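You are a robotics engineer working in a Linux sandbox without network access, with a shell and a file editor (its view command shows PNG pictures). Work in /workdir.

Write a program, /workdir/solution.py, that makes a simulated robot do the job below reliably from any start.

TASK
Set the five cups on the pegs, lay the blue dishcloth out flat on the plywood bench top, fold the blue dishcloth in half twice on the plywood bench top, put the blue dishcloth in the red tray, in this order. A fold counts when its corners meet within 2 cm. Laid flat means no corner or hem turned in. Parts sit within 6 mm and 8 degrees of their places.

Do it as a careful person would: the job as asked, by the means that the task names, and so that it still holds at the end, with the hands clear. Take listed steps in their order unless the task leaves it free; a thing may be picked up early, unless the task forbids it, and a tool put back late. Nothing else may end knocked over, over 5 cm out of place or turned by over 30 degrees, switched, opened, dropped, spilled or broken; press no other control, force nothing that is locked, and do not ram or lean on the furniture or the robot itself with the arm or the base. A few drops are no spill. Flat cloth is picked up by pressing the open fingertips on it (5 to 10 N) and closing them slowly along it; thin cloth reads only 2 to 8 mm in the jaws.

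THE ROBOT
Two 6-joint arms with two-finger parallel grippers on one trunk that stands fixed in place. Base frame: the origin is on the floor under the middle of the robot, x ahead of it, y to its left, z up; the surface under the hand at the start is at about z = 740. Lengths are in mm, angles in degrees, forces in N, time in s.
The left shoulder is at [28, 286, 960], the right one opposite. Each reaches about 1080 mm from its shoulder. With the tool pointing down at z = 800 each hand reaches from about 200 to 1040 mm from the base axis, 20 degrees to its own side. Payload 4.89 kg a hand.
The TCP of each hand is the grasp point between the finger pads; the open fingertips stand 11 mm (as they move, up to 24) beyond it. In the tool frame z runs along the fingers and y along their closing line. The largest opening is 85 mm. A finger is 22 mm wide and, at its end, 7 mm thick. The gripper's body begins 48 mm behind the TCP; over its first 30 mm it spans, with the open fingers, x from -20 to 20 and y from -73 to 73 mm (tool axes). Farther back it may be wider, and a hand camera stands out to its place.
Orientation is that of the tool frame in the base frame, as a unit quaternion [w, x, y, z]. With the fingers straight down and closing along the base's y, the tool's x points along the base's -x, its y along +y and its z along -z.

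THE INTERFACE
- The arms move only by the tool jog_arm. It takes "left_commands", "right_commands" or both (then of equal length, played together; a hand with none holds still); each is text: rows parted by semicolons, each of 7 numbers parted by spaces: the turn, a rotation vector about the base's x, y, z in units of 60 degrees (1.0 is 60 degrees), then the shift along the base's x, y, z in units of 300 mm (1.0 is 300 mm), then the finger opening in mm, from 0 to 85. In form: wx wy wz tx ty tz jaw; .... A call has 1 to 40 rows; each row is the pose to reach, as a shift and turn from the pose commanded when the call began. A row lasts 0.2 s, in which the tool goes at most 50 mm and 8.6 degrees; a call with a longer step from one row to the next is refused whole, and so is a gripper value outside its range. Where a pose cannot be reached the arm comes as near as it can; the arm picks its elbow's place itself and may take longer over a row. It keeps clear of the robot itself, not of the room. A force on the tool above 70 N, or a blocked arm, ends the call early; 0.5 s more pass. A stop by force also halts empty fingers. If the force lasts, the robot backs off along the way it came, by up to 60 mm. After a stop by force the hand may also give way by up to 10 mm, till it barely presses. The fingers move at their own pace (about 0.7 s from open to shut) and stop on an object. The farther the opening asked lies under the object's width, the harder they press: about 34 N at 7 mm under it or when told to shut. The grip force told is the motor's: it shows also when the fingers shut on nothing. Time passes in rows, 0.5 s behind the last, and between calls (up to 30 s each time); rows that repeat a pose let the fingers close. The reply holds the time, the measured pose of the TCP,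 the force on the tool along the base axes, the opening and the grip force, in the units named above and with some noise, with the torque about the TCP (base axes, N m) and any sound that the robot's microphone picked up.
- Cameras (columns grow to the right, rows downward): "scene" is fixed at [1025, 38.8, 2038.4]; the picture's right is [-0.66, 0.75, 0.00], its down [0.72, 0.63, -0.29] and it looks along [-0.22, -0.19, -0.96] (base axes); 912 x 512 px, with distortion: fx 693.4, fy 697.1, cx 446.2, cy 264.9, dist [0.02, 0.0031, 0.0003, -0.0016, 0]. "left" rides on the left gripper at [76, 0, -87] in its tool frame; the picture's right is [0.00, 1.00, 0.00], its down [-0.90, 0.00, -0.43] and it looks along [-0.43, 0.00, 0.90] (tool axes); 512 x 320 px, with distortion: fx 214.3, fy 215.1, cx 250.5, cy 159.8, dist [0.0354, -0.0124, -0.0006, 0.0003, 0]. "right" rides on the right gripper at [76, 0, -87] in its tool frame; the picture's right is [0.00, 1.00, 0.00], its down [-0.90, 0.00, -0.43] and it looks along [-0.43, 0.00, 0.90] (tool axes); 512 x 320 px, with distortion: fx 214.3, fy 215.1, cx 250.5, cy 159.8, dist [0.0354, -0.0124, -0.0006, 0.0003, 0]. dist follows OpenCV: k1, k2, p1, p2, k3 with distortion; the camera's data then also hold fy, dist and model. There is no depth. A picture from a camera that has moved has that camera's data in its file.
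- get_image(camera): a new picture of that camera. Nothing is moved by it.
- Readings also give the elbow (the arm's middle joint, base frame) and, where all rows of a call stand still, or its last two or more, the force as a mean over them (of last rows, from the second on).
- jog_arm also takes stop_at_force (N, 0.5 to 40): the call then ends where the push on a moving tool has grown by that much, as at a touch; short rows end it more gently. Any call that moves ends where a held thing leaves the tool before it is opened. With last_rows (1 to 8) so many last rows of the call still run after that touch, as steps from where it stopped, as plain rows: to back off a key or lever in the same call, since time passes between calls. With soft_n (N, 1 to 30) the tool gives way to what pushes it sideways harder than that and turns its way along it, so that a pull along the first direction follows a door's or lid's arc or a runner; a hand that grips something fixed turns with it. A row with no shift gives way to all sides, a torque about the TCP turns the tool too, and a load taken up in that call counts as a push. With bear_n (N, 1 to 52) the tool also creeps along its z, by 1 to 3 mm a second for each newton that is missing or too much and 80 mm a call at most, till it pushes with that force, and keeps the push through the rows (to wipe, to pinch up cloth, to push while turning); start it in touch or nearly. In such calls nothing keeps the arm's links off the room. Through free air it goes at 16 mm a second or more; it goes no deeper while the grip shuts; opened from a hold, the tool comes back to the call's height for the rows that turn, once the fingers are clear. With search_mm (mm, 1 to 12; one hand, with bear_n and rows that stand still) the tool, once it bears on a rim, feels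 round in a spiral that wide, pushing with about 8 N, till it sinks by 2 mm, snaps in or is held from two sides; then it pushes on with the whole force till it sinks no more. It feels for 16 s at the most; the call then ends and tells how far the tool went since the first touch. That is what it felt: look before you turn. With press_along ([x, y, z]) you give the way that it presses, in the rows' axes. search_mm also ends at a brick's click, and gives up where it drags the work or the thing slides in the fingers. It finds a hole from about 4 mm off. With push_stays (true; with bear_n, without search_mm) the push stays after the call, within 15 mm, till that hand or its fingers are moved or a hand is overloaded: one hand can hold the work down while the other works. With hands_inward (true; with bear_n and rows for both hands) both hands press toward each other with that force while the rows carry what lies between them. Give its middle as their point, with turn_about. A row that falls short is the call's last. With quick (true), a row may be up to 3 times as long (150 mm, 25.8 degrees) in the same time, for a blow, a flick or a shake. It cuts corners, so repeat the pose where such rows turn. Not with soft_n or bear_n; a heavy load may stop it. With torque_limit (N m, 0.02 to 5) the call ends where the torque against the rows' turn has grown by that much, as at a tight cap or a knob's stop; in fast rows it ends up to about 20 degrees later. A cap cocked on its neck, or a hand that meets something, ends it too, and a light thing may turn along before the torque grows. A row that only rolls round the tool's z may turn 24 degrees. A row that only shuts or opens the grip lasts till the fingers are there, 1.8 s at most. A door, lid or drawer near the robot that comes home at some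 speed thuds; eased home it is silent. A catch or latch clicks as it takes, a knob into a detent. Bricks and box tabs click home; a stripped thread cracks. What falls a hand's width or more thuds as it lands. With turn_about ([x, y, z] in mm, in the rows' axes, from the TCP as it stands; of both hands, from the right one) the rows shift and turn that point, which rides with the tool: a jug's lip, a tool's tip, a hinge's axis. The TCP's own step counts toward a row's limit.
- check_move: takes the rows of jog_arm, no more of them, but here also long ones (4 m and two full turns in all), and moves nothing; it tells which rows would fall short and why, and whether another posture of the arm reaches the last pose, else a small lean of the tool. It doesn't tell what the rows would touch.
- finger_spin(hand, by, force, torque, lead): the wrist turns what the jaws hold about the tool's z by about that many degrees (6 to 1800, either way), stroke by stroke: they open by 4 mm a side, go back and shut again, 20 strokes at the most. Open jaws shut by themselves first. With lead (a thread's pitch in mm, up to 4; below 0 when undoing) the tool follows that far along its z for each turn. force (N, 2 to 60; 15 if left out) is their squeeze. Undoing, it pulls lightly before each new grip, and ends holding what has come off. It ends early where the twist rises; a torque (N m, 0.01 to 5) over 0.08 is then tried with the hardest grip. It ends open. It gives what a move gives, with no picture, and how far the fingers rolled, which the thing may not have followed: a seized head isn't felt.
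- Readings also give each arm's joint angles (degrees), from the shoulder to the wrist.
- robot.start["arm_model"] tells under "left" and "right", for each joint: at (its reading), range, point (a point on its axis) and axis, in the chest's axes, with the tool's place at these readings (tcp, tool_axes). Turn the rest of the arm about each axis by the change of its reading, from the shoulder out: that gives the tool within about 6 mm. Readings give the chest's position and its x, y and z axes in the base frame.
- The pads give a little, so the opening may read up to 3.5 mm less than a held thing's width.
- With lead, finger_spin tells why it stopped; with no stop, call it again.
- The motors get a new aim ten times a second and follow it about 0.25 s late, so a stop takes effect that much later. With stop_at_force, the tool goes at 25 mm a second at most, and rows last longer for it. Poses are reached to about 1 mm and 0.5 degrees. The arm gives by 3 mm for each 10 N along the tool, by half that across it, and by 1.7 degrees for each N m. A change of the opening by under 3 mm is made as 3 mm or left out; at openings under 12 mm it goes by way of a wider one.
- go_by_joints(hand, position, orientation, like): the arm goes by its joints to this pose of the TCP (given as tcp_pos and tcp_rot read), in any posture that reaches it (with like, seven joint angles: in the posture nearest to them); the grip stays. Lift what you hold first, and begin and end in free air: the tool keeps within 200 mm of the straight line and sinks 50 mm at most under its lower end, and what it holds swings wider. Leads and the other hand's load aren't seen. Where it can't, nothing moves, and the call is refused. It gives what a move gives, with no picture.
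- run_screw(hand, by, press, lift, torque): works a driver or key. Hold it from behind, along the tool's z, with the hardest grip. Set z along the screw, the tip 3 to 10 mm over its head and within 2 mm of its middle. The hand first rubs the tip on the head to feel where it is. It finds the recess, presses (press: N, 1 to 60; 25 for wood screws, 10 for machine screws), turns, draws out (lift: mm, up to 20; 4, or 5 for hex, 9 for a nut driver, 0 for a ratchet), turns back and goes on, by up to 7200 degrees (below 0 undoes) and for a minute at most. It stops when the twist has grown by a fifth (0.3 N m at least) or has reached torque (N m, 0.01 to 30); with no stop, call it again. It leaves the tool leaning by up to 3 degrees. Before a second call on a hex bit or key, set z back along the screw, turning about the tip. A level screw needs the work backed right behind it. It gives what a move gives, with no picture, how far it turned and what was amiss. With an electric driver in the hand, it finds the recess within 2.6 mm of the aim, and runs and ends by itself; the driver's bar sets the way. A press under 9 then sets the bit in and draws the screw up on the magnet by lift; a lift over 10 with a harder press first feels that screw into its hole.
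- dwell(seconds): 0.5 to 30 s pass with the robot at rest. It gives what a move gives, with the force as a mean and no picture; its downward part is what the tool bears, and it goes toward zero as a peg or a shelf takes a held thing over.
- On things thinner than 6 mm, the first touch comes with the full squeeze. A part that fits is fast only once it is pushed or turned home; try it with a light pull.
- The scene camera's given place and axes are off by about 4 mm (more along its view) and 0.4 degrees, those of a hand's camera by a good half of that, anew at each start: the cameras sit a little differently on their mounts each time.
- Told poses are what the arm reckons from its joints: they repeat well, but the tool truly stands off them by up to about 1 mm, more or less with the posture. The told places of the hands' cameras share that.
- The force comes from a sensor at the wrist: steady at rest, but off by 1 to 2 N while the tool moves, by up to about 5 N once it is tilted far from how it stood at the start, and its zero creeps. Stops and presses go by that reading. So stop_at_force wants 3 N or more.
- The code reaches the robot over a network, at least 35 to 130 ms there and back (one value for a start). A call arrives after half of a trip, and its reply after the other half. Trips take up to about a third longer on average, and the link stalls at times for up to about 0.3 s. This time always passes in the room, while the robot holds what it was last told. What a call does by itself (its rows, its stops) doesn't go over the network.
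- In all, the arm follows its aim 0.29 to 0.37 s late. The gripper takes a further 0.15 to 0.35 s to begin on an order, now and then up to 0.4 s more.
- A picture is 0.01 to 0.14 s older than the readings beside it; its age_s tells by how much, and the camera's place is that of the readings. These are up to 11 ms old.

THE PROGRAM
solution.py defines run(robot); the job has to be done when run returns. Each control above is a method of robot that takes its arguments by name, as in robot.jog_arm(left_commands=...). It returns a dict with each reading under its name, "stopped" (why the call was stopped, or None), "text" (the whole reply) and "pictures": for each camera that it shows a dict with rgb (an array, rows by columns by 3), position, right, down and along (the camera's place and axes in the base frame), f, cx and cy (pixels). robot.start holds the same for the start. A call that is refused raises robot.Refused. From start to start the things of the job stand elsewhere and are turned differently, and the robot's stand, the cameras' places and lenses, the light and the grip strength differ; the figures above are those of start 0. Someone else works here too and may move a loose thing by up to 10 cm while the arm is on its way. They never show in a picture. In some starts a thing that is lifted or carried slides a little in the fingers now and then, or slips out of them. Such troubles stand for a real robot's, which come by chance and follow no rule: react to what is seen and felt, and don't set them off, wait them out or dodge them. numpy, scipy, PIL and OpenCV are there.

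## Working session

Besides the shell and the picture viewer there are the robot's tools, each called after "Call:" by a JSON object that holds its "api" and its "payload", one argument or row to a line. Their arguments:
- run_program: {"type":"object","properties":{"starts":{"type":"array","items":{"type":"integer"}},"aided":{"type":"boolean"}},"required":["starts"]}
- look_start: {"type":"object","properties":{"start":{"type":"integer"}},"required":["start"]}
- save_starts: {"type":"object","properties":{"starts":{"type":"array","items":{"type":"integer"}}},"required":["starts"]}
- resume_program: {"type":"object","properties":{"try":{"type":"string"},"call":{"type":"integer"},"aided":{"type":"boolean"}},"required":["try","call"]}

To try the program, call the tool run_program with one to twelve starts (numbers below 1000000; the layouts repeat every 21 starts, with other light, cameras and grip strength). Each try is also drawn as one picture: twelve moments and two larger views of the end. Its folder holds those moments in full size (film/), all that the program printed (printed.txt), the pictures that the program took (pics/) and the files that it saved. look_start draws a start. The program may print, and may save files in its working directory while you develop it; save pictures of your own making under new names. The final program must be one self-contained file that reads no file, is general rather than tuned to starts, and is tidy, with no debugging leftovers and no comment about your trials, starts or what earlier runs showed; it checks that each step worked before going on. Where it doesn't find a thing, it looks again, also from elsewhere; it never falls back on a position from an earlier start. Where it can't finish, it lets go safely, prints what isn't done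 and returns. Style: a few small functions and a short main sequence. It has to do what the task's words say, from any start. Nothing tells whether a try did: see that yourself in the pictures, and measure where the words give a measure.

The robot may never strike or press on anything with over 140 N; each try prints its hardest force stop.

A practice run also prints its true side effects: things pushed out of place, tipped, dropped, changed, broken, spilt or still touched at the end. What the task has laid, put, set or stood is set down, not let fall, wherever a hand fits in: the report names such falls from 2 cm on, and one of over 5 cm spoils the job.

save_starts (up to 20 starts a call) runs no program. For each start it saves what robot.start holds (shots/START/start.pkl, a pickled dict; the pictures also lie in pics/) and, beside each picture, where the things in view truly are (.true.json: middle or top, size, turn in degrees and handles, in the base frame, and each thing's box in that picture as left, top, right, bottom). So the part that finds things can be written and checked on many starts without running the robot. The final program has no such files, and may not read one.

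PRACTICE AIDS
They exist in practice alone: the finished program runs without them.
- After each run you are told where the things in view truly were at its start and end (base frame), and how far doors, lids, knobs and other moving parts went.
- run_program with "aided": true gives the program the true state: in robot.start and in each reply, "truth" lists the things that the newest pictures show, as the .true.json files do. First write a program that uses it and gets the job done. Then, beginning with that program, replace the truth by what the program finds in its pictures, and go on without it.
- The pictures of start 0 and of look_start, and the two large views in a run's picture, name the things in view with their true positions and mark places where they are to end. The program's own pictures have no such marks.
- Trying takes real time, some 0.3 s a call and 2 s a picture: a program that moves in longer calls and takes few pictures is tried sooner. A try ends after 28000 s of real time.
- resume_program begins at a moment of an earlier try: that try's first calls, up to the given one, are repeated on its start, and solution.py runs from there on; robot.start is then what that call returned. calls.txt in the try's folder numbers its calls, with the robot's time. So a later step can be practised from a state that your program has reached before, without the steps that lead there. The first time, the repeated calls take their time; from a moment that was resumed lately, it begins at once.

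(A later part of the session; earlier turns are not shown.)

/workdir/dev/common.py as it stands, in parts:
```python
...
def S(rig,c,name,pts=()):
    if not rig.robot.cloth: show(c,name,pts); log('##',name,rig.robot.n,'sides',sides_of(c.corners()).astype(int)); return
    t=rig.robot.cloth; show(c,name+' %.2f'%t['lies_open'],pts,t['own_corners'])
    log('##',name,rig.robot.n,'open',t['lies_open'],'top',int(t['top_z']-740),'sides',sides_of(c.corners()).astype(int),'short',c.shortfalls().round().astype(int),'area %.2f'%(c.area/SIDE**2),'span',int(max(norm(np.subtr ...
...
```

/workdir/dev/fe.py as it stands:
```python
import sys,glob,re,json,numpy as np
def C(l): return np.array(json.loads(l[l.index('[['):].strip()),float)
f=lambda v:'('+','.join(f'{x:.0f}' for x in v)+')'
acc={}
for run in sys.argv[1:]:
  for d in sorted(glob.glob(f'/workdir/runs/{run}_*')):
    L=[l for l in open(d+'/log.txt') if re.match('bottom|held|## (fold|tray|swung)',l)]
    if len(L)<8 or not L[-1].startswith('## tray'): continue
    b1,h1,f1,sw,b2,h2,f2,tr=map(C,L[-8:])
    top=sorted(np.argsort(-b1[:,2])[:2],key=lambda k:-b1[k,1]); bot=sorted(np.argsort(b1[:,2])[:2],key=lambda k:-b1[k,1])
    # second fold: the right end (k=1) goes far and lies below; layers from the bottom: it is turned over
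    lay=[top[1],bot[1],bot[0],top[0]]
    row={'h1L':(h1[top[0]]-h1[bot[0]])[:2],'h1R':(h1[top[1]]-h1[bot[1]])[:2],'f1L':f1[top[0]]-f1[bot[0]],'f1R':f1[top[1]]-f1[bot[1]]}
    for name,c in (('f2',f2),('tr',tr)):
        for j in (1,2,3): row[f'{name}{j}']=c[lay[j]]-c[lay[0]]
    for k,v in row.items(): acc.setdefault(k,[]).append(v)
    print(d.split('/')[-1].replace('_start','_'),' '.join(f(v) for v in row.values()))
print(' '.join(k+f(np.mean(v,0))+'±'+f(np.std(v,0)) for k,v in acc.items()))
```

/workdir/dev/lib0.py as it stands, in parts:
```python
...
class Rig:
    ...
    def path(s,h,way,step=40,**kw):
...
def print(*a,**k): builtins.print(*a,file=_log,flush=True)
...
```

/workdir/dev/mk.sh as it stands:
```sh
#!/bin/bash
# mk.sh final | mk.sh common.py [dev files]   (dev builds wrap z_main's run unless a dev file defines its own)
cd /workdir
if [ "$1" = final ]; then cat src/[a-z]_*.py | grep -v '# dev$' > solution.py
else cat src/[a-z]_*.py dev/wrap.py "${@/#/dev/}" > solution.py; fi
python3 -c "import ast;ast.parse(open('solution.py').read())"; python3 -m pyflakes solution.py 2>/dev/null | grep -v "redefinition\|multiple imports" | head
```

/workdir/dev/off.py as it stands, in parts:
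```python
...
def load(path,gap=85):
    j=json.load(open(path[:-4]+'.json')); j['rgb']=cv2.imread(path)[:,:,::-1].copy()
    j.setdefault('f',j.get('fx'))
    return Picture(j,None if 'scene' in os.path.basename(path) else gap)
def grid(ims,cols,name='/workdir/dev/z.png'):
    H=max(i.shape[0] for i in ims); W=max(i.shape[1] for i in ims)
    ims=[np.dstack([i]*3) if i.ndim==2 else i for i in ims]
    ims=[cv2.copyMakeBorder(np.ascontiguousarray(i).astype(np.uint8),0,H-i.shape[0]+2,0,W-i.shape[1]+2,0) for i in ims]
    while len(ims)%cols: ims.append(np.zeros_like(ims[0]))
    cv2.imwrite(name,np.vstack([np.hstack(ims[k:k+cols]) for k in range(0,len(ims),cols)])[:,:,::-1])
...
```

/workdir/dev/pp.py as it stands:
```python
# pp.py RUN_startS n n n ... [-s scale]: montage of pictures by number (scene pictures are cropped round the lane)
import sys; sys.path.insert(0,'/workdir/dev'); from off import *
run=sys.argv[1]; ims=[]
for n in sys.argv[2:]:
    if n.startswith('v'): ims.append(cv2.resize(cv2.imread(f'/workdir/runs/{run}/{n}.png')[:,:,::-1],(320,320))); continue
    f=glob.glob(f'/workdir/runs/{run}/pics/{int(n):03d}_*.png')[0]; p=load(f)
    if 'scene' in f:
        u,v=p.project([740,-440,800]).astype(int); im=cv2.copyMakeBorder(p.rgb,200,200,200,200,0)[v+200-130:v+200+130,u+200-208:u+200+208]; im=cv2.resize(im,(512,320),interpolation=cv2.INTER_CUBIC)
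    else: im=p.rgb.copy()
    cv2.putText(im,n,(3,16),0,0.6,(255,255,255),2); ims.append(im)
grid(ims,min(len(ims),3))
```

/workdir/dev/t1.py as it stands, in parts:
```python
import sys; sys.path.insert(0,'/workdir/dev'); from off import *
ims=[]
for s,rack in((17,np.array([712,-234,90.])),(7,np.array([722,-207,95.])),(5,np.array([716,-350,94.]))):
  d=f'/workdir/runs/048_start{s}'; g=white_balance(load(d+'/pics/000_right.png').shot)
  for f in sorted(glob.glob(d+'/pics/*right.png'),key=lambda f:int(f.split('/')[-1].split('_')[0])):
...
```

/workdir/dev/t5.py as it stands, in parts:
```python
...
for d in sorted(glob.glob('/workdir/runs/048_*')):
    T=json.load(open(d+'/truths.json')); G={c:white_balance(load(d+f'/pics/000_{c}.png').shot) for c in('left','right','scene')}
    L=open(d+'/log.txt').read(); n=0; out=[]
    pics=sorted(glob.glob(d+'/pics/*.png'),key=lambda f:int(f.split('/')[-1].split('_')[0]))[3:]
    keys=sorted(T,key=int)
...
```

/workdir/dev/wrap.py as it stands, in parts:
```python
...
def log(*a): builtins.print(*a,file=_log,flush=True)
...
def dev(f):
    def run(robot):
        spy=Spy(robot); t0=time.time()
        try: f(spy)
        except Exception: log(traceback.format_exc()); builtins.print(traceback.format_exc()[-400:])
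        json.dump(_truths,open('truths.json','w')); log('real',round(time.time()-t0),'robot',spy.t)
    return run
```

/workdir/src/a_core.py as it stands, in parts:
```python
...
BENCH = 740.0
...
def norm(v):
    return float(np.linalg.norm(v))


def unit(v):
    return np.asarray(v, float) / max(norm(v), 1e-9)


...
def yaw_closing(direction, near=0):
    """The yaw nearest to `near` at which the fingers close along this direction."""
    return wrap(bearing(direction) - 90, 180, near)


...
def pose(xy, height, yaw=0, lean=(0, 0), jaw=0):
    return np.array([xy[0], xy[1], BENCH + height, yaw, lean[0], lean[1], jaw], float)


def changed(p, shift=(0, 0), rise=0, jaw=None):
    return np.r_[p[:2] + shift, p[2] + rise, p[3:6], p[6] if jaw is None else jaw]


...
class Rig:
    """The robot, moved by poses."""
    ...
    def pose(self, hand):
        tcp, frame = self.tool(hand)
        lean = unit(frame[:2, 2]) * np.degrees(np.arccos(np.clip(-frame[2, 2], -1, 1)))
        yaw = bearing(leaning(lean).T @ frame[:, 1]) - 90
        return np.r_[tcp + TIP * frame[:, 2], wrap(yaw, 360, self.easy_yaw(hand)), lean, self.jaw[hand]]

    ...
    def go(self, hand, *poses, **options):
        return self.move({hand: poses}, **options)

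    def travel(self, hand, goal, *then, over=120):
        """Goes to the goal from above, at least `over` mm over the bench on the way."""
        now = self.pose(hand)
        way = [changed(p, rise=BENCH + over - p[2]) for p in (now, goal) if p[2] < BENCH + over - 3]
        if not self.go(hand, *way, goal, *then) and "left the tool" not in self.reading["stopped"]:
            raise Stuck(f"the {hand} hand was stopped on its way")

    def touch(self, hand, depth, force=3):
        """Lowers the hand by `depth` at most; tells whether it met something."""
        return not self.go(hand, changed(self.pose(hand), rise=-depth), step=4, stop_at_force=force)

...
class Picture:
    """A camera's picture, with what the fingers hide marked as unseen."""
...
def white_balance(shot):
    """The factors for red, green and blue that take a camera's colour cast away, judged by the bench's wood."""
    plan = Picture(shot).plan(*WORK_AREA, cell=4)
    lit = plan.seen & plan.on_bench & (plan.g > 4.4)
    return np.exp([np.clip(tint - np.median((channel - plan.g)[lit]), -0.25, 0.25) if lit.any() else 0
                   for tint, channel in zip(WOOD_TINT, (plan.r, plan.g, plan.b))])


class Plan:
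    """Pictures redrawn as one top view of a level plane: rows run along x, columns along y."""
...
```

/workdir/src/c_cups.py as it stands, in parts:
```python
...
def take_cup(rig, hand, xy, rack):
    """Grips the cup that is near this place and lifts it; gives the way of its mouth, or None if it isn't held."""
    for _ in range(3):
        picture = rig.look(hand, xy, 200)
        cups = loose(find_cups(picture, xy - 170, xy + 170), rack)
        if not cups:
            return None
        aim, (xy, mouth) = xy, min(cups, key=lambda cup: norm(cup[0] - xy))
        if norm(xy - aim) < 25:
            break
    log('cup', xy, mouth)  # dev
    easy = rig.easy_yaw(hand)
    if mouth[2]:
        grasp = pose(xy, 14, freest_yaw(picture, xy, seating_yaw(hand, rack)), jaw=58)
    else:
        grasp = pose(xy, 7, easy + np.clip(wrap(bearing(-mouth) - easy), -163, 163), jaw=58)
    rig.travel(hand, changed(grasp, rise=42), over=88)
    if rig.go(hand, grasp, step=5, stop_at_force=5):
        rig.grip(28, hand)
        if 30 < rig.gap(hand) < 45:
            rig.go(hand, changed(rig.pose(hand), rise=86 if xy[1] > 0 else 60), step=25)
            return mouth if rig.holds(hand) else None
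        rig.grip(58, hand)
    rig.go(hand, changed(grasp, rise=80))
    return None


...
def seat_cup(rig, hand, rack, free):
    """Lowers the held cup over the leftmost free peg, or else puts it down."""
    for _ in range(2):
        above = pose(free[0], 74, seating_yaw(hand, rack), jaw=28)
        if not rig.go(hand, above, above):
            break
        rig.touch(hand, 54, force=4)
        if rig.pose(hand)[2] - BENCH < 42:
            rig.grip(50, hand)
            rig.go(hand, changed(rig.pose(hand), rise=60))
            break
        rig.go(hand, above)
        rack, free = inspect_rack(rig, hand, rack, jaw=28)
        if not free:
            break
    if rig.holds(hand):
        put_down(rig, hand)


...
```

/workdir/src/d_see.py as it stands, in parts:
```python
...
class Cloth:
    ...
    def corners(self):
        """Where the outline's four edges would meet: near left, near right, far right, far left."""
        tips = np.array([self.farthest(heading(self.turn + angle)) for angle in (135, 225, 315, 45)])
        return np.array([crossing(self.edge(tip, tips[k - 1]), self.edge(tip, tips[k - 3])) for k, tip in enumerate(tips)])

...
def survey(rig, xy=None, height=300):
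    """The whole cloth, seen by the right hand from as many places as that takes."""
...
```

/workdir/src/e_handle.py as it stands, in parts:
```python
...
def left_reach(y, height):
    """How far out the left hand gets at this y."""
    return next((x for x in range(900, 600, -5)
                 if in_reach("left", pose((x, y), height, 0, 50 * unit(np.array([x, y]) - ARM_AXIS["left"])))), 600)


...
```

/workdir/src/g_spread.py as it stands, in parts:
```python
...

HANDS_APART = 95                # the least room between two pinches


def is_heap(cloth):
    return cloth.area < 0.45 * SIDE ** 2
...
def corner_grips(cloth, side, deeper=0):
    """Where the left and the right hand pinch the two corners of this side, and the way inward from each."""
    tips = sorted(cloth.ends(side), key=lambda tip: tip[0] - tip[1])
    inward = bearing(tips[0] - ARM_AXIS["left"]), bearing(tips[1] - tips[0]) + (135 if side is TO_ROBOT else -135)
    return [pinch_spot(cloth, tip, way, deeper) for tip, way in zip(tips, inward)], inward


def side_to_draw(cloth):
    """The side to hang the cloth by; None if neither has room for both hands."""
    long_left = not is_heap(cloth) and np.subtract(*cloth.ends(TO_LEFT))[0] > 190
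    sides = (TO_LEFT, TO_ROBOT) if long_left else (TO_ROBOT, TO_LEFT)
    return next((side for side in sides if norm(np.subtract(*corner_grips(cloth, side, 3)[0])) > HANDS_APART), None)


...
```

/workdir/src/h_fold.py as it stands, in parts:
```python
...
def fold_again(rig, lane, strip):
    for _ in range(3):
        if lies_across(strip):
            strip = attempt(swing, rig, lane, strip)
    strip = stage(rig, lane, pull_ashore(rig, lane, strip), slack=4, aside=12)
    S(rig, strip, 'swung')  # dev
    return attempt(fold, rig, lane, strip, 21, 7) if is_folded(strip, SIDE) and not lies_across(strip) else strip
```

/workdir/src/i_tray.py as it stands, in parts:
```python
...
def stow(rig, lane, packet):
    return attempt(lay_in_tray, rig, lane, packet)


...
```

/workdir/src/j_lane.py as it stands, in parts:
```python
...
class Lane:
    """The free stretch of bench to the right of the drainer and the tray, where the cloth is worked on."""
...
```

```bash
cd /workdir && python3 dev/fe.py 049; for s in 48 49 51 53 54 50; do echo "== $s"; grep -h "^bottom\|^held\|^nipped\|^## fold2\|^## swung\|^## tray" runs/049_start$s/log.txt | awk '/swung/{c++} c==1' | head -7 | sed -E 's/open.*span/span/' | cut -c1-150; done
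```

```text
049_46 (5,1) (10,-3) (1,2,2) (6,-3,12) (2,-4,2) (0,-3,9) (0,-1,10) (1,-2,2) (1,0,9) (4,-1,10)
049_48 (2,-7) (19,-3) (1,-3,2) (7,-5,-2) (-8,9,-3) (-1,-4,3) (2,-4,7) (-4,7,-1) (4,-5,6) (6,-5,8)
049_49 (4,-2) (10,3) (4,0,8) (6,1,3) (-7,7,0) (-11,1,4) (-9,5,13) (-6,6,0) (-8,1,5) (-3,3,12)
049_50 (4,-2) (5,3) (3,1,1) (-1,1,11) (-7,11,7) (-6,11,11) (-6,14,11) (-7,10,6) (-3,9,10) (-1,10,11)
049_51 (2,-5) (12,10) (0,-3,12) (12,10,14) (-3,1,6) (-7,0,6) (-7,0,18) (-15,-12,4) (-19,-12,5) (-16,-12,16)
049_52 (4,-4) (2,-1) (2,0,2) (0,-4,5) (-7,13,2) (-4,2,6) (-3,5,8) (-5,14,2) (0,2,8) (2,3,9)
049_54 (9,-4) (11,-2) (7,-1,11) (4,-5,-2) (-4,6,2) (-8,9,9) (-5,15,15) (-5,3,4) (-8,7,6) (-3,12,12)
049_55 (1,4) (-3,-3) (-3,6,2) (-7,-5,1) (-1,10,2) (-5,6,3) (-7,4,6) (-2,9,2) (-4,5,3) (-3,2,7)
049_56 (1,-8) (9,0) (-2,-3,1) (8,0,15) (2,-5,5) (2,-6,7) (6,-7,8) (1,-4,9) (5,-5,10) (8,-7,12)
049_59 (4,0) (0,1) (1,2,1) (-4,-1,2) (-7,17,0) (-5,7,3) (-4,8,5) (-7,16,0) (0,2,1) (4,1,3)
h1L(4,-3)±(2,3) h1R(8,0)±(6,4) f1L(1,0,4)±(3,3,4) f1R(3,-1,6)±(6,4,6) f21(-4,6,2)±(4,7,3) f22(-4,2,6)±(4,5,3) f23(-3,4,10)±(4,7,4) tr1(-5,5,3)±(4,8,3) tr2(-3,0,6)±(7,6,3) tr3(-0,1,10)±(6,7,3)
== 48
## swung 329 span 296 [[604,-448,6],[898,-453,2],[898,-452,4],[602,-444,6]]
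nipped 2.8 2.8 [[562,-449,9],[854,-452,2],[855,-451,4],[560,-445,10]]
bottom [ 613.3 -308.2] [ 621.3 -450.2] [[724,-445,124],[610,-441,4],[617,-453,4],[722,-440,123]]
held [[627,-450,30],[609,-440,6],[616,-453,4],[624,-446,30]]
## fold2 354 span 20 [[620,-458,5],[608,-441,3],[616,-454,1],[619,-453,7]]
nipped 4.4 4.8 [[564,-459,10],[553,-441,8],[562,-454,9],[563,-454,12]]
## tray 382 span 23 [[824,-169,10],[810,-151,7],[817,-162,6],[826,-167,11]]
== 49
## swung 271 span 296 [[897,-512,3],[900,-511,2],[604,-510,1],[604,-502,13]]
nipped 2.8 2.5 [[851,-512,3],[854,-511,2],[561,-509,9],[558,-503,9]]
bottom [ 603.4 -353.3] [ 606.4 -505.3] [[606,-506,1],[598,-490,5],[719,-503,123],[717,-497,122]]
held [[605,-506,1],[597,-490,5],[607,-500,30],[605,-494,29]]
## fold2 296 span 23 [[606,-506,1],[597,-491,1],[598,-498,2],[597,-491,16]]
nipped 1.6 1.6 [[854,-355,1],[562,-353,6],[565,-646,7],[848,-650,1]]
bottom [ 596.4 -345.8] [ 593.4 -637.8] [[594,-346,3],[719,-358,121],[722,-642,121],[587,-639,8]]
== 51
## swung 344 span 293 [[896,-438,1],[603,-434,1],[606,-434,12],[886,-424,14]]
nipped 2.3 2.7 [[851,-437,1],[558,-433,11],[557,-434,13],[841,-423,14]]
bottom [ 615.3 -289.9] [ 618.3 -437.9] [[618,-437,11],[721,-427,126],[722,-427,127],[621,-438,1]]
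held [[618,-437,12],[619,-434,33],[619,-434,34],[621,-438,1]]
## fold2 369 span 19 [[617,-437,7],[613,-438,7],[613,-438,19],[620,-438,1]]
nipped 4.0 4.8 [[559,-436,11],[554,-436,13],[555,-437,15],[576,-423,2]]
## tray 397 span 25 [[826,-174,9],[822,-174,10],[825,-174,21],[841,-162,5]]
== 53
## swung 269 span 294 [[606,-454,1],[606,-449,10],[900,-450,4],[899,-455,3]]
nipped 2.9 2.3 [[560,-454,9],[559,-450,10],[855,-446,4],[855,-450,3]]
bottom [ 618.3 -297.8] [ 609.3 -438.8] [[720,-448,124],[720,-445,122],[614,-442,4],[608,-436,4]]
held [[612,-438,31],[612,-434,30],[614,-442,4],[608,-436,4]]
## fold2 294 span 22 [[602,-431,7],[604,-426,15],[614,-442,2],[608,-436,2]]
== 54
## swung 247 span 294 [[609,-463,1],[612,-457,10],[903,-454,11],[898,-458,13]]
nipped 3.0 3.0 [[558,-459,9],[559,-455,9],[854,-453,11],[849,-458,13]]
bottom [ 621.  -303.4] [ 612.  -450.4] [[720,-454,126],[721,-450,122],[614,-449,3],[610,-442,6]]
held [[613,-447,30],[615,-442,29],[613,-449,3],[610,-442,6]]
## fold2 272 span 21 [[605,-440,10],[608,-434,16],[613,-449,1],[609,-443,3]]
nipped 4.4 4.8 [[553,-445,14],[555,-442,14],[563,-452,11],[557,-449,12]]
## tray 300 span 17 [[824,-177,13],[829,-172,19],[832,-184,7],[827,-181,11]]
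== 50
## swung 733 span 291 [[897,-446,9],[897,-447,1],[606,-444,7],[606,-441,8]]
nipped 2.6 2.3 [[853,-441,9],[854,-442,1],[560,-444,9],[559,-441,9]]
bottom [ 615.5 -283.9] [ 620.5 -432.9] [[617,-435,1],[612,-422,10],[722,-438,123],[721,-434,122]]
held [[618,-436,1],[612,-423,12],[624,-429,30],[623,-425,30]]
## fold2 758 span 18 [[618,-436,1],[611,-425,8],[612,-425,12],[612,-422,12]]
nipped 4.3 4.3 [[563,-435,12],[555,-425,13],[557,-428,14],[555,-424,14]]
## tray 786 span 14 [[824,-170,6],[817,-160,12],[821,-161,16],[823,-160,17]]
```

```bash
cd /workdir && cat > dev/sh.py <<'E'
# shear of the free end in the second fold
import sys,glob,re,json,numpy as np
def C(l): return np.array(json.loads(l[l.index('[['):].strip()),float)
f=lambda v:'('+','.join(f'{x:.0f}' for x in v)+')'
rows=[]
for run in sys.argv[1:]:
  for d in sorted(glob.glob(f'/workdir/runs/{run}_*')):
    A=open(d+'/log.txt').read().split('\n'); L=[l for l in A if re.match('bottom|held|nipped|corners|## (fold|tray|swung)',l) and '[[' in l]
    for i,l in enumerate(L):
        if not l.startswith('## swung'): continue
        try:
            b=next(k for k in range(i,len(L)) if L[k].startswith('bottom')); f1=max(k for k in range(i) if L[k].startswith('bottom'))
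        except (StopIteration,ValueError): continue
        sw,n,B,b1=C(l),C(L[b-1]),C(L[b]),C(L[f1])
        top=sorted(np.argsort(-b1[:,2])[:2],key=lambda k:-b1[k,1]); bot=sorted(np.argsort(b1[:,2])[:2],key=lambda k:-b1[k,1])
        co=[float(x) for x in re.findall(r'-?\d+\.?\d*',L[b-2][:L[b-2].index('[[')])]
        sh=B[bot[1]]-B[top[1]]
        rows.append((sh[1],d.split('/')[-1].replace('_start','_'),'ids',f'{top[0]}{top[1]}{bot[1]}{bot[0]}','far before',f(sw[bot[1]]-sw[top[1]]),'held',f(n[bot[0]]-n[top[0]]),'shear',f(sh),'bite',f(co[4:6]),'w %.0f'%(co[1]-co[3]),L[b-1].split()[1:3]))
for r in sorted(rows): print(*r[1:])
E
python3 dev/sh.py 044 045 047 048 049
```

```text
047_4 ids 0123 far before (-1,-12,-4) held (1,-6,0) shear (2,-9,1) bite (16,12) w 145 ['2.4', '2.4']
047_8 ids 2301 far before (-2,-12,-4) held (1,-6,0) shear (1,-8,5) bite (14,13) w 138 ['2.8', '2.8']
048_3 ids 0321 far before (-3,-5,0) held (1,0,-1) shear (2,-8,0) bite (12,11) w 146 ['2.6', '2.6']
045_12 ids 2301 far before (1,-16,-11) held (2,-3,-1) shear (-1,-7,8) bite (11,12) w 141 ['2.3', '2.9']
047_11 ids 0321 far before (-1,-11,-2) held (0,-1,-1) shear (-1,-7,1) bite (14,12) w 143 ['2.8', '2.8']
047_15 ids 2103 far before (-1,-11,-3) held (3,-7,0) shear (0,-7,7) bite (15,10) w 146 ['2.7', '3.3']
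047_9 ids 0321 far before (-1,-6,-5) held (3,-5,0) shear (2,-7,5) bite (14,11) w 145 ['2.8', '2.8']
048_18 ids 2103 far before (0,-9,-3) held (1,2,-2) shear (0,-5,2) bite (12,9) w 146 ['2.3', '2.3']
048_7 ids 0321 far before (1,-4,-7) held (0,-3,0) shear (-1,-4,5) bite (12,11) w 146 ['2.9', '2.3']
049_46 ids 0123 far before (-4,-6,-7) held (1,-2,0) shear (2,-4,1) bite (14,14) w 144 ['2.3', '2.3']
049_56 ids 0321 far before (0,-9,-14) held (-1,2,-1) shear (3,-4,11) bite (12,11) w 144 ['2.5', '2.8']
044_2 ids 0321 far before (3,-9,-9) held (2,-8,1) shear (-2,-3,0) bite (14,11) w 146 ['2.2', '2.2']
048_5 ids 0321 far before (-1,-4,-2) held (1,3,-2) shear (0,-3,3) bite (13,10) w 142 ['2.8', '2.8']
045_13 ids 2301 far before (1,-3,-6) held (3,0,-2) shear (-1,0,2) bite (10,11) w 145 ['2.8', '2.8']
048_16 ids 1032 far before (-1,-2,-1) held (20,-5,-6) shear (0,0,2) bite (11,10) w 139 ['3.1', '3.1']
047_14 ids 3210 far before (-3,-10,1) held (2,-10,2) shear (-4,1,1) bite (14,13) w 144 ['2.7', '2.4']
048_19 ids 0321 far before (2,0,-1) held (3,4,-3) shear (-4,1,2) bite (11,12) w 144 ['2.9', '3.3']
049_51 ids 2301 far before (10,-14,-13) held (1,1,-2) shear (-3,1,10) bite (12,12) w 144 ['2.3', '2.7']
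048_1 ids 1032 far before (0,-18,-3) held (-4,-1,1) shear (-4,4,-1) bite (12,12) w 146 ['2.4', '2.4']
048_2 ids 2301 far before (0,3,-1) held (2,1,-1) shear (-2,4,1) bite (11,11) w 147 ['3.0', '3.0']
049_53 ids 1230 far before (-1,-5,-1) held (1,-4,-1) shear (-6,6,0) bite (12,10) w 147 ['2.9', '2.3']
049_49 ids 1230 far before (1,-5,-1) held (-1,-3,0) shear (-7,7,1) bite (12,10) w 146 ['2.8', '2.5']
049_54 ids 1230 far before (-5,-4,2) held (-1,-4,0) shear (-4,7,3) bite (12,10) w 145 ['3.0', '3.0']
044_1 ids 1032 far before (-6,-10,-4) held (1,-11,1) shear (-10,8,5) bite (15,14) w 144 ['2.7', '2.7']
045_6 ids 3012 far before (0,-4,-2) held (0,0,-1) shear (-7,8,3) bite (13,9) w 144 ['2.4', '2.4']
049_48 ids 1032 far before (-3,-8,3) held (-2,0,0) shear (-6,8,-4) bite (15,11) w 145 ['2.8', '2.4']
048_0 ids 3012 far before (1,9,-1) held (-2,4,-2) shear (-3,10,6) bite (12,11) w 144 ['2.4', '2.4']
049_55 ids 2103 far before (-3,6,-2) held (4,4,-4) shear (-1,10,2) bite (12,11) w 147 ['2.5', '2.9']
049_48 ids 3210 far before (0,-1,-2) held (2,-4,-1) shear (-7,12,0) bite (11,11) w 146 ['2.8', '2.8']
049_50 ids 3012 far before (0,-1,-8) held (1,-3,0) shear (-5,13,9) bite (12,11) w 145 ['2.6', '2.3']
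049_52 ids 3012 far before (-3,-1,-5) held (-1,0,-1) shear (-7,14,2) bite (11,11) w 145 ['2.7', '2.7']
049_49 ids 3012 far before (3,1,-1) held (3,-6,0) shear (-8,16,4) bite (10,9) w 147 ['2.8', '2.5']
049_59 ids 3210 far before (-2,3,-2) held (0,1,0) shear (-7,17,1) bite (11,11) w 146 ['2.3', '2.3']
048_18 ids 3012 far before (-3,1,-4) held (-3,4,-1) shear (-14,23,4) bite (11,11) w 142 ['2.9', '2.9']
```

```bash
cd /workdir && cat > dev/t6.py <<'E'
# close views of the near right corner in the surveys after the folds
import sys; sys.path.insert(0,'/workdir/dev'); from off import *
import re
ims=[]
for run,name in [a.split(':') for a in sys.argv[1:]]:
    d=f'/workdir/runs/{run}'; L=open(d+'/log.txt').read().split('\n')
    l=next(l for l in L if l.startswith('## '+name)); n=int(l.split()[2]); C=np.array(json.loads(l[l.index('[['):]),float)
    keys=sorted(map(int,json.load(open(d+'/truths.json')))); pics=sorted(glob.glob(d+'/pics/*.png'),key=lambda f:int(f.split('/')[-1].split('_')[0]))[3:]
    k=max(i for i,q in enumerate(keys) if q<=n); g=white_balance(load(d+'/pics/000_right.png').shot)
    P=[Picture(load(f).shot,85,g) for f in pics[k-2:k+1] if 'right' in f]
    c=C[np.argsort(C[:,1])[:2]].mean(0)[:2]
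    P=[p for p in P if abs(p.eye[2]-1040)<8][-2:]
    pl=Plan(P,c-40,c+40,6,0.33); im=pl.rgb.copy()
    for q in C: i=(q[:2]-pl.low)/pl.cell; cv2.circle(im,(int(i[1]),int(i[0])),2,(255,0,0),-1)
    im=up(im); cv2.putText(im,run[-2:]+name,(3,14),0,0.5,(255,255,255),1); ims.append(im)
grid(ims,6)
E
python3 dev/t6.py 049_start51:fold1 048_start1:fold1 049_start56:fold1 049_start46:fold1 049_start52:fold1 049_start54:fold1 049_start49:fold2 049_start48:fold2 049_start53:fold2 049_start54:fold2 049_start52:fold2 049_start51:fold2
```

```text
(no output)
```

View /workdir/dev/z.png

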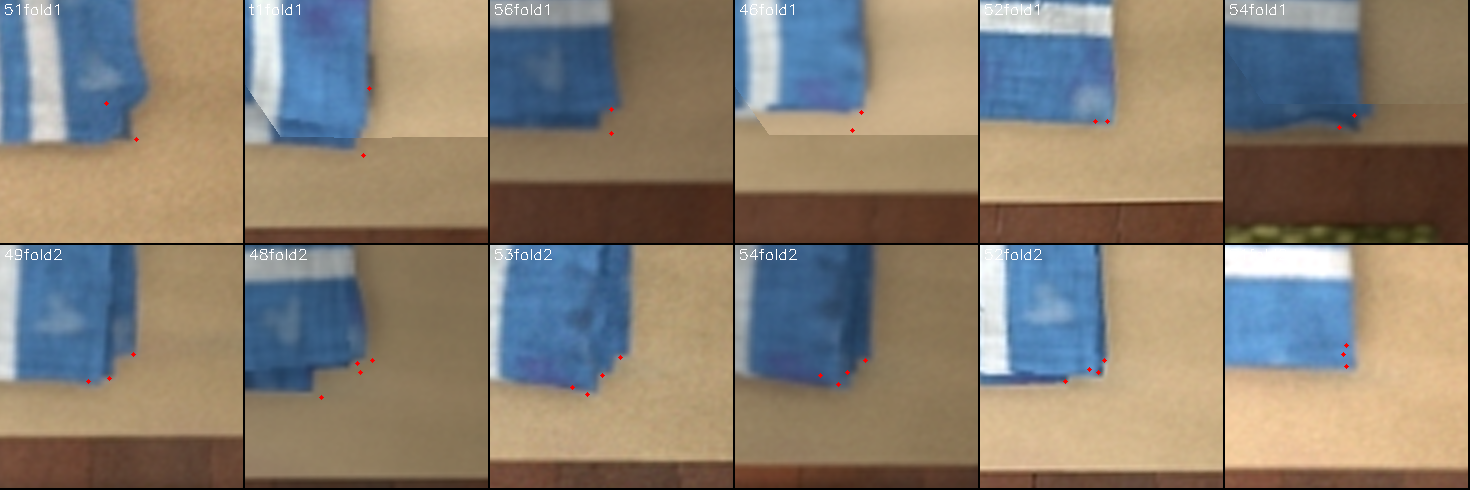

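```bash
cd /workdir && cat > dev/pd.py <<'E'
# pinch geometry
import glob,re,json,numpy as np,sys,cv2
im=np.full((620,1100,3),255,np.uint8)
for v in range(-300,101,50): cv2.line(im,(int(200-v*1.2),0),(int(200-v*1.2),620),(220,220,220)); cv2.putText(im,str(v),(int(200-v*1.2),612),0,0.4,(0,0,0))
for v in range(-150,301,50): cv2.line(im,(0,int(400-v*1.2)),(600,int(400-v*1.2)),(220,220,220)); cv2.putText(im,str(v),(0,int(400-v*1.2)),0,0.4,(0,0,0))
for v in range(-550,-249,50): cv2.line(im,(int(650-(v+250)*1.3),0),(int(650-(v+250)*1.3),620),(220,220,220)); cv2.putText(im,str(v),(int(650-(v+250)*1.3),612),0,0.4,(0,0,0))
for v in range(600,801,50): cv2.line(im,(620,int(550-(v-580)*2)),(1100,int(550-(v-580)*2)),(220,220,220)); cv2.putText(im,str(v),(610,int(550-(v-580)*2)),0,0.4,(0,0,0))
for d in sorted(sum((glob.glob(f'/workdir/runs/{r}_*') for r in sys.argv[1:]),[])):
    L=open(d+'/log.txt').read().split('\n')
    for i,l in enumerate(L):
        if l.startswith('## near') or l.startswith('## left'):
            X=L[i+1:i+22]; X=X[:next((k for k,x in enumerate(X) if x.startswith('  p')),99)]
            J=[re.match(r'  j(\d+) t=\d+ (\w) (\[.*?\]) gap=(\S+) g=\S+ F=(\[.*?\])(.*)',x) for x in X]; J=[j for j in J if j]
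            k=next((k for k,j in enumerate(J) if j[2]=='l'),None)
            if k is None or len(J)<k+3: continue
            a=np.array(json.loads(J[k][3])); r=next((j for j in J[k:] if j[2]=='r'),None)
            if r is None: continue
            b=np.array(json.loads(r[3])); t=' '.join(j[6] for j in J); F=max(np.linalg.norm(json.loads(j[5])[:2]) for j in J[k:k+4])
            col=(0,0,255) if 'limit' in t or 'blocked' in t or F>7 else (0,165,255) if 'other arm' in t else (255,0,255) if '!!' in t else (0,150,0)
            e=b-a; cv2.circle(im,(int(200-e[1]*1.2),int(400-e[0]*1.2)),4,col,-1 if 'left' in l else 1); cv2.circle(im,(int(650-(a[1]+250)*1.3),int(550-(a[0]-580)*2)),4,col,-1 if 'left' in l else 1)
cv2.imwrite('/workdir/dev/z.png',im)
E
python3 dev/pd.py 043 044 045 046 047 048 049; python3 dev/pp.py 049_start56 7 11 22; cp dev/z.png dev/z2.png; python3 dev/pd.py 043 044 045 046 047 048 049; python3 -c "
import cv2,numpy as np
a=cv2.imread('/workdir/dev/z.png'); b=cv2.imread('/workdir/dev/z2.png')[:,514:]; b=cv2.copyMakeBorder(b,0,0,0,1100-b.shape[1],0); cv2.imwrite('/workdir/dev/z.png',np.vstack([a,b]))"
```

```text
Traceback (most recent call last):
  File "/workdir/dev/pp.py", line 6, in <module>
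    f=glob.glob(f'/workdir/runs/{run}/pics/{int(n):03d}_*.png')[0]; p=load(f)
      ~~~~~~~~~~~~~~~~~~~~~~~~~~~~~~~~~~~~~~~~~~~~~~~~~~~~~~~~~^^^
IndexError: list index out of range
```

View /workdir/dev/z.png

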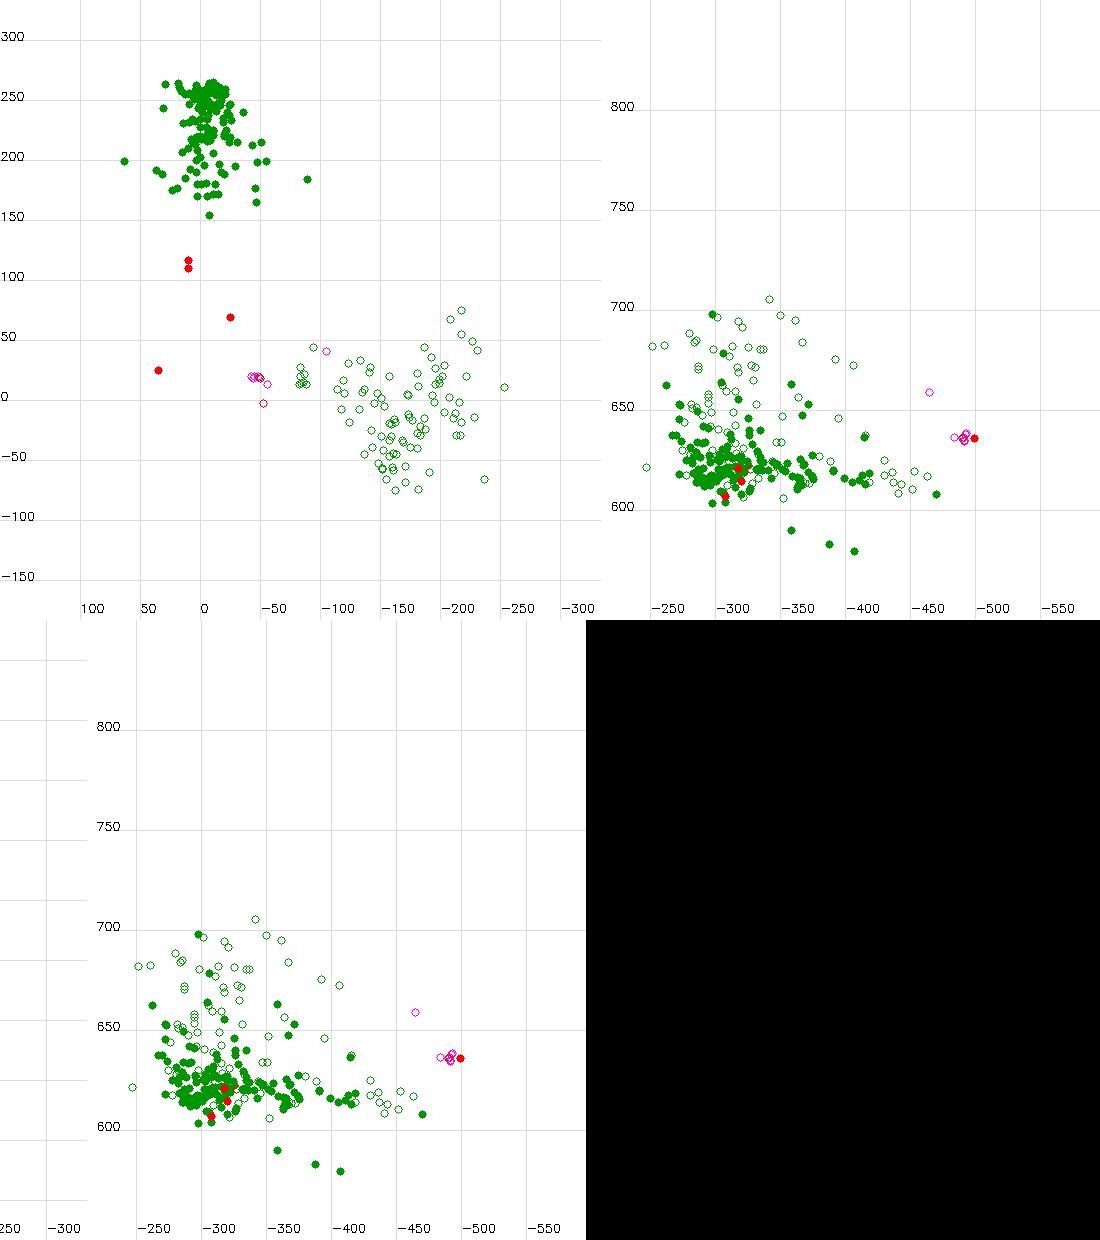

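```bash
cd /workdir && cat > dev/f1.py <<'E'
# first fold: the corners' droop against the result
import sys,glob,re,json,numpy as np
def C(l): return np.array(json.loads(l[l.index('[['):].strip()),float)
f=lambda v:'('+','.join(f'{x:.0f}' for x in v)+')'
rows=[]
for run in sys.argv[1:]:
  for d in sorted(glob.glob(f'/workdir/runs/{run}_*')):
    A=open(d+'/log.txt').read().split('\n'); L=[l for l in A if re.match('bottom|held|nipped|corners|## (fold|flat)',l) and '[[' in l]
    for i,l in enumerate(L):
        if not l.startswith('## fold1') or not L[i-2].startswith('bottom'): continue
        F,h,b,n,c=[C(L[i-k]) for k in range(5)]; tries=1
        while L[i-4-tries].startswith(('corners','nipped')): tries+=1
        top=sorted(np.argsort(-b[:,2])[:2],key=lambda k:-b[k,1]); bot=sorted(np.argsort(b[:,2])[:2],key=lambda k:-b[k,1])
        co=[float(x) for x in re.findall(r'-?\d+\.?\d*',L[i-4][:L[i-4].index('[[')])]
        for k in (0,1):
            e=F[top[k]]-F[bot[k]]
            rows.append((np.linalg.norm(e),d.split('/')[-1].replace('_start','_'),'LR'[k],tries,'seen %.0f'%(578-co[2*k]),'true',f(c[top[k]]-(578,co[2*k+1],0)),'nip',f(n[top[k]]-(578,co[2*k+1],0)),L[i-3].split()[1+k],'held',f((h[top[k]]-h[bot[k]])[:2]),'end',f(e)))
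rows=[r for r in sorted(rows) if r[0]<60]
for r in rows[-16:]+rows[3:40:6]: print('%.0f'%r[0],*r[1:])
print(len(rows))
E
python3 dev/f1.py 048 049
```

```text
9 048_1 L 3 seen 20 true (-19,-1,-7) nip (-22,-5,10) 1.5 held (4,-8) end (2,-5,7)
9 049_48 R 1 seen 7 true (-5,-0,-13) nip (-3,-2,6) 2.0 held (19,-3) end (7,-5,-2)
9 049_49 L 1 seen 12 true (-15,2,4) nip (-16,1,6) 1.6 held (4,-2) end (4,0,8)
9 048_18 R 1 seen 17 true (-19,0,1) nip (-19,1,9) 1.6 held (3,0) end (-3,-3,8)
9 048_0 R 1 seen 15 true (-20,0,-6) nip (-21,0,10) 1.8 held (-5,4) end (-9,2,0)
10 048_7 R 1 seen 20 true (-19,-0,-2) nip (-19,1,8) 1.7 held (6,5) end (4,2,9)
10 049_53 L 1 seen 18 true (-19,4,7) nip (-19,4,9) 1.6 held (7,-3) end (5,0,9)
11 048_18 R 1 seen 10 true (-12,-1,20) nip (-15,-4,9) 1.6 held (8,1) end (7,0,8)
11 049_50 R 1 seen 18 true (-18,1,0) nip (-18,1,9) 1.7 held (5,3) end (-1,1,11)
12 049_51 L 1 seen 16 true (-18,0,4) nip (-17,0,9) 1.7 held (2,-5) end (0,-3,12)
13 049_54 L 1 seen 12 true (-14,2,4) nip (-13,0,6) 1.5 held (9,-4) end (7,-1,11)
14 049_46 R 1 seen 13 true (-12,1,7) nip (-14,-0,7) 1.6 held (10,-3) end (6,-3,12)
14 049_49 L 1 seen 12 true (-13,1,9) nip (-15,2,6) 1.6 held (6,-1) end (7,0,12)
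17 049_56 R 1 seen 14 true (-13,-3,16) nip (-15,-6,9) 1.6 held (9,0) end (8,0,15)
21 049_51 R 1 seen 18 true (-18,-2,9) nip (-9,3,5) 2.1 held (12,10) end (12,10,14)
22 048_1 R 3 seen 10 true (-7,-0,-15) nip (1,1,6) 2.0 held (24,1) end (22,-2,2)
3 049_52 L 1 seen 14 true (-16,2,-4) nip (-16,-0,7) 1.6 held (4,-4) end (2,0,2)
4 048_18 L 1 seen 13 true (-14,-0,-8) nip (-15,-2,7) 1.6 held (3,-2) end (-3,-1,2)
4 048_2 R 1 seen 16 true (-16,2,-6) nip (-18,2,7) 1.5 held (0,2) end (-4,-1,1)
6 048_18 L 1 seen 14 true (-16,0,0) nip (-15,-2,7) 1.6 held (4,-5) end (2,0,6)
9 048_16 L 1 seen 13 true (-13,2,-6) nip (-16,1,7) 1.7 held (5,-2) end (3,1,8)
9 048_18 R 1 seen 17 true (-19,0,1) nip (-19,1,9) 1.6 held (3,0) end (-3,-3,8)
12 049_51 L 1 seen 16 true (-18,0,4) nip (-17,0,9) 1.7 held (2,-5) end (0,-3,12)
46
```

```bash
cd /workdir && cat > dev/f2.py <<'E'
import sys,glob,re,json,numpy as np
def C(l): return np.array(json.loads(l[l.index('[['):].strip()),float)
from collections import defaultdict
T=defaultdict(list)
for run in sys.argv[1:]:
  for d in sorted(glob.glob(f'/workdir/runs/{run}_*')):
    L=[l for l in open(d+'/log.txt') if re.match('nipped|corners|## ',l) and '[[' in l]; stage=''
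    for i,l in enumerate(L):
        if l.startswith('##'): stage=l.split()[1]
        if l.startswith('nipped') and stage in('flat','face') and L[i-1].startswith('corners'):
            n,c=C(l),C(L[i-1]); near=sorted(np.argsort(c[:,0])[:2],key=lambda k:-c[k,1])
            for k in (0,1): T[float(l.split()[1+k])].append(int(n[near[k],0]-578))
for g in sorted(T): print(g,sorted(T[g]))
E
python3 dev/f2.py 045 047 048 049
```

```text
1.5 [-22, -22, -21, -21, -21, -20, -19, -19, -18, -17, -17, -17, -17, -16, -16, -15, -15, -15, -14, -13, -13]
1.6 [-22, -22, -19, -19, -19, -19, -18, -18, -17, -16, -16, -16, -16, -16, -15, -15, -15, -15, -15, -15, -15, -14, -14, -14, -13, -13, -13, -13, -12, -11, -11, -9]
1.7 [-19, -19, -18, -18, -17, -17, -17, -17, -16, -16, -16, -15, -15, -14, -14, -12]
1.8 [-24, -21, -20, -17]
1.9 [-22, -20, -19, -18, -17, -14]
2.0 [-25, -24, -23, -21, -21, -20, -20, -20, -20, -19, -19, -19, -19, -18, -18, -18, -18, -18, -17, -17, -16, -16, -15, -11, -9, -3, 1, 1, 4, 5]
2.1 [-19, -13, -9]
```

```bash
cd /workdir && python3 - <<'E'
def sub(f,a,b):
    s=open(f).read(); assert s.count(a)==1,(f,a,s.count(a)); open(f,'w').write(s.replace(a,b))
G='src/g_spread.py'
sub(G,'''HANDS_APART = 95                # the least room between two pinches


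''','')
sub(G,'''def side_to_draw(cloth):''','''def has_room(left, right):
    """Whether the hands get to these two places without meeting each other."""
    farther, leftward = right - left
    return left[0] < left_reach(left[1], 0) - 25 and (leftward < -88 or farther > 160 and leftward < 50)


def side_to_draw(cloth):''')
sub(G,'''if norm(np.subtract(*corner_grips(cloth, side, 3)[0])) > HANDS_APART), None)''','''if has_room(*corner_grips(cloth, side, 3)[0])), None)''')
C='src/c_cups.py'
sub(C,'rise=86 if xy[1] > 0 else 60','rise=96 if xy[1] > 0 else 60')
sub(C,'''        if not rig.go(hand, above, above):
''','''        if not rig.go(hand, changed(above, rise=max(0, rig.pose(hand)[2] - above[2])), above, above):
''')
E
cat > dev/x7.py <<'E'
import collections
def pat(rig,xy,yaw,jaw,force):
    rig.travel("right", pose(xy, 32, yaw, jaw=jaw), over=60)
    rig.touch("right", 50, force); log('pat',rig.pose('right')[2]-BENCH)
    rig.go("right", changed(rig.pose("right"), rise=45), step=15)
def test(robot):
    robot.start.setdefault('pictures',{}); rig=Rig(robot); rig.gains=collections.defaultdict(lambda:1)
    lane=Lane.__new__(Lane); lane.edge=578; lane.left=LEFT; lane.middle=np.array([708,LEFT-146]); lane.rack=np.array([720,LEFT+160,90])
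    c=survey(rig,lane.middle); S(rig,c,'fold1')
    a,b,cc,d=c.corners(); u=unit(d-cc); v=unit(b-cc)
    for k in (45,146,247): pat(rig,cc+k*u+9*v,yaw_closing(u),62,10)
    for q in (a,b): pat(rig,q+12*unit(c.middle-q),yaw_closing(u),0,5)
    c=survey(rig,lane.middle); S(rig,c,'fold1')
    c=fold_again(rig,lane,c); S(rig,c,'fold2')
    q=c.corners()[1]; pat(rig,q+14*unit(c.middle-q),0,0,6)
    c=survey(rig,c.middle); S(rig,c,'fold2')
    c=stow(rig,lane,c); S(rig,c,'tray')
    q=c.corners()[1]; pat(rig,q+14*unit(c.middle-q),0,0,6)
    c=survey(rig,c.middle); S(rig,c,'tray')
run=dev(test)
LEFT=-347
E
dev/mk.sh common.py x7.py; grep -n "^## fold1" runs/049_start49/log.txt | cut -c1-30; sed -n 255,261p runs/049_start49/calls.txt | cut -c1-80
```

```text
312:## fold1 259 open 0.5 top 
670:## fold1 537 open 0.51 top
255 539.1 s jog_arm
256 543.2 s jog_arm
257 543.3 s get_image
258 545.0 s jog_arm
259 545.1 s get_image
260 549.3 s jog_arm
261 551.7 s jog_arm
```

Call:
{"api": "resume_program", "payload": {
  "try": "049_start49",
  "call": 259,
  "aided": true
}}

```text
start 49: the program ran to its end; ended at 755 s after 113 calls; force stops 0; side effects: none; picture: runs/050_start49/film.png
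truly, at the start (base frame, mm): cup drainer middle [722.0, -207.0, 761.0], turned -85.0 degrees; green dosing cup middle [667.0, -17.0, 760.0], turned 26.0 degrees; green dosing cup middle [627.0, -103.0, 760.0], turned 141.0 degrees; green dosing cup middle [629.0, -192.0, 760.0], turned -34.0 degrees; green dosing cup middle [729.0, -397.0, 760.0], turned 175.0 degrees; green dosing cup middle [617.0, -378.0, 760.0], turned 130.0 degrees; blue dishcloth middle [851.0, -465.0, 760.0], its own corners [[811.0, -388.0, 741.0], [801.0, -515.0, 752.0], [816.0, -528.0, 756.0], [949.0, -445.0, 741.0]], 28% lying open; plywood bench top top [888.0, -436.0, 740.0], turned -90.0 degrees; cloth tray top [896.0, -195.0, 744.0], turned -90.0 degrees; white squeeze bottle middle [748.0, -10.0, 778.0], turned -82.0 degrees; purple tip cap middle [663.0, 87.0, 748.0], turned -180.0 degrees; pink nozzle middle [728.0, 77.0, 757.0], turned -180.0 degrees; black tip cap middle [663.0, 142.0, 748.0], turned -180.0 degrees; white nozzle middle [728.0, 139.0, 757.0], turned 180.0 degrees; white tip cap middle [663.0, 197.0, 748.0], turned -180.0 degrees; purple squeeze bottle middle [838.0, -10.0, 778.0], turned -101.0 degrees
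truly, at the end (base frame, mm): cup drainer middle [722.0, -185.0, 761.0], turned -86.0 degrees; green dosing cup middle [713.0, -75.0, 772.0], turned 55.0 degrees; green dosing cup middle [718.0, -129.0, 772.0], turned -161.0 degrees; green dosing cup middle [722.0, -185.0, 772.0], turned 25.0 degrees; green dosing cup middle [730.0, -297.0, 772.0], turned -37.0 degrees; green dosing cup middle [726.0, -241.0, 772.0], turned 131.0 degrees; blue dishcloth middle [913.0, -160.0, 761.0], its own corners [[896.0, -230.0, 745.0], [986.0, -189.0, 752.0], [927.0, -168.0, 745.0], [890.0, -206.0, 750.0]], 23% lying open; plywood bench top top [888.0, -436.0, 740.0], turned -90.0 degrees; cloth tray top [896.0, -195.0, 744.0], turned -90.0 degrees; red tray middle [896.0, -195.0, 752.0], turned -90.0 degrees; purple squeeze bottle middle [838.0, -10.0, 778.0], turned -101.0 degrees; white squeeze bottle middle [748.0, -10.0, 778.0], turned -82.0 degrees; pink tip cap middle [663.0, 252.0, 748.0], turned -180.0 degrees; white tip cap middle [663.0, 197.0, 748.0], turned -180.0 degrees; black tip cap middle [663.0, 142.0, 748.0], turned -180.0 degrees; purple tip cap middle [663.0, 87.0, 748.0], turned -180.0 degrees
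```

```bash
cd /workdir && d=$(ls -dt runs/* | head -1); echo $d; grep -h "^pat\|^bottom\|^held\|^## \|Error" $d/log.txt | cut -c1-190
```

```text
runs/050_start49
## fold1 4 open 0.25 top 33 sides [228 153  82 215] short [88 14  0  2] area 0.25 span 85 [[582,-681,1],[590,-748,1],[591,-667,27],[577,-676,15]]
pat -1.6995681567591419
pat -5.399952009885965
pat -3.2999999999999545
pat -17.99980815443564
pat 2.1000480335274005
## fold1 23 open 0.25 top 31 sides [214 157  83 196] short [67 17  1  1] area 0.25 span 89 [[581,-682,1],[593,-746,1],[592,-659,22],[575,-676,15]]
## swung 49 open 0.28 top 29 sides [ 88 205  81 148] short [4 1 3 2] area 0.28 span 97 [[683,-479,1],[692,-533,1],[677,-438,15],[665,-465,16]]
## fold2 49 open 0.28 top 29 sides [ 88 205  81 148] short [4 1 3 2] area 0.28 span 97 [[683,-479,1],[692,-533,1],[677,-438,15],[665,-465,16]]
pat 3.4004319943840073
## fold2 54 open 0.28 top 29 sides [ 82 210  89 147] short [ 2  1 10  1] area 0.28 span 94 [[684,-480,1],[694,-533,1],[678,-442,22],[665,-466,15]]
## tray 108 open 0.23 top 51 sides [123 213 112 195] short [ 2 15  4 24] area 0.26 span 99 [[896,-230,5],[986,-189,12],[927,-168,5],[890,-206,11]]
pat 4.200239997840072
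## tray 113 open 0.23 top 51 sides [132 208 128 202] short [ 4 18  4 25] area 0.26 span 99 [[896,-230,5],[986,-189,12],[927,-168,5],[890,-206,10]]
```

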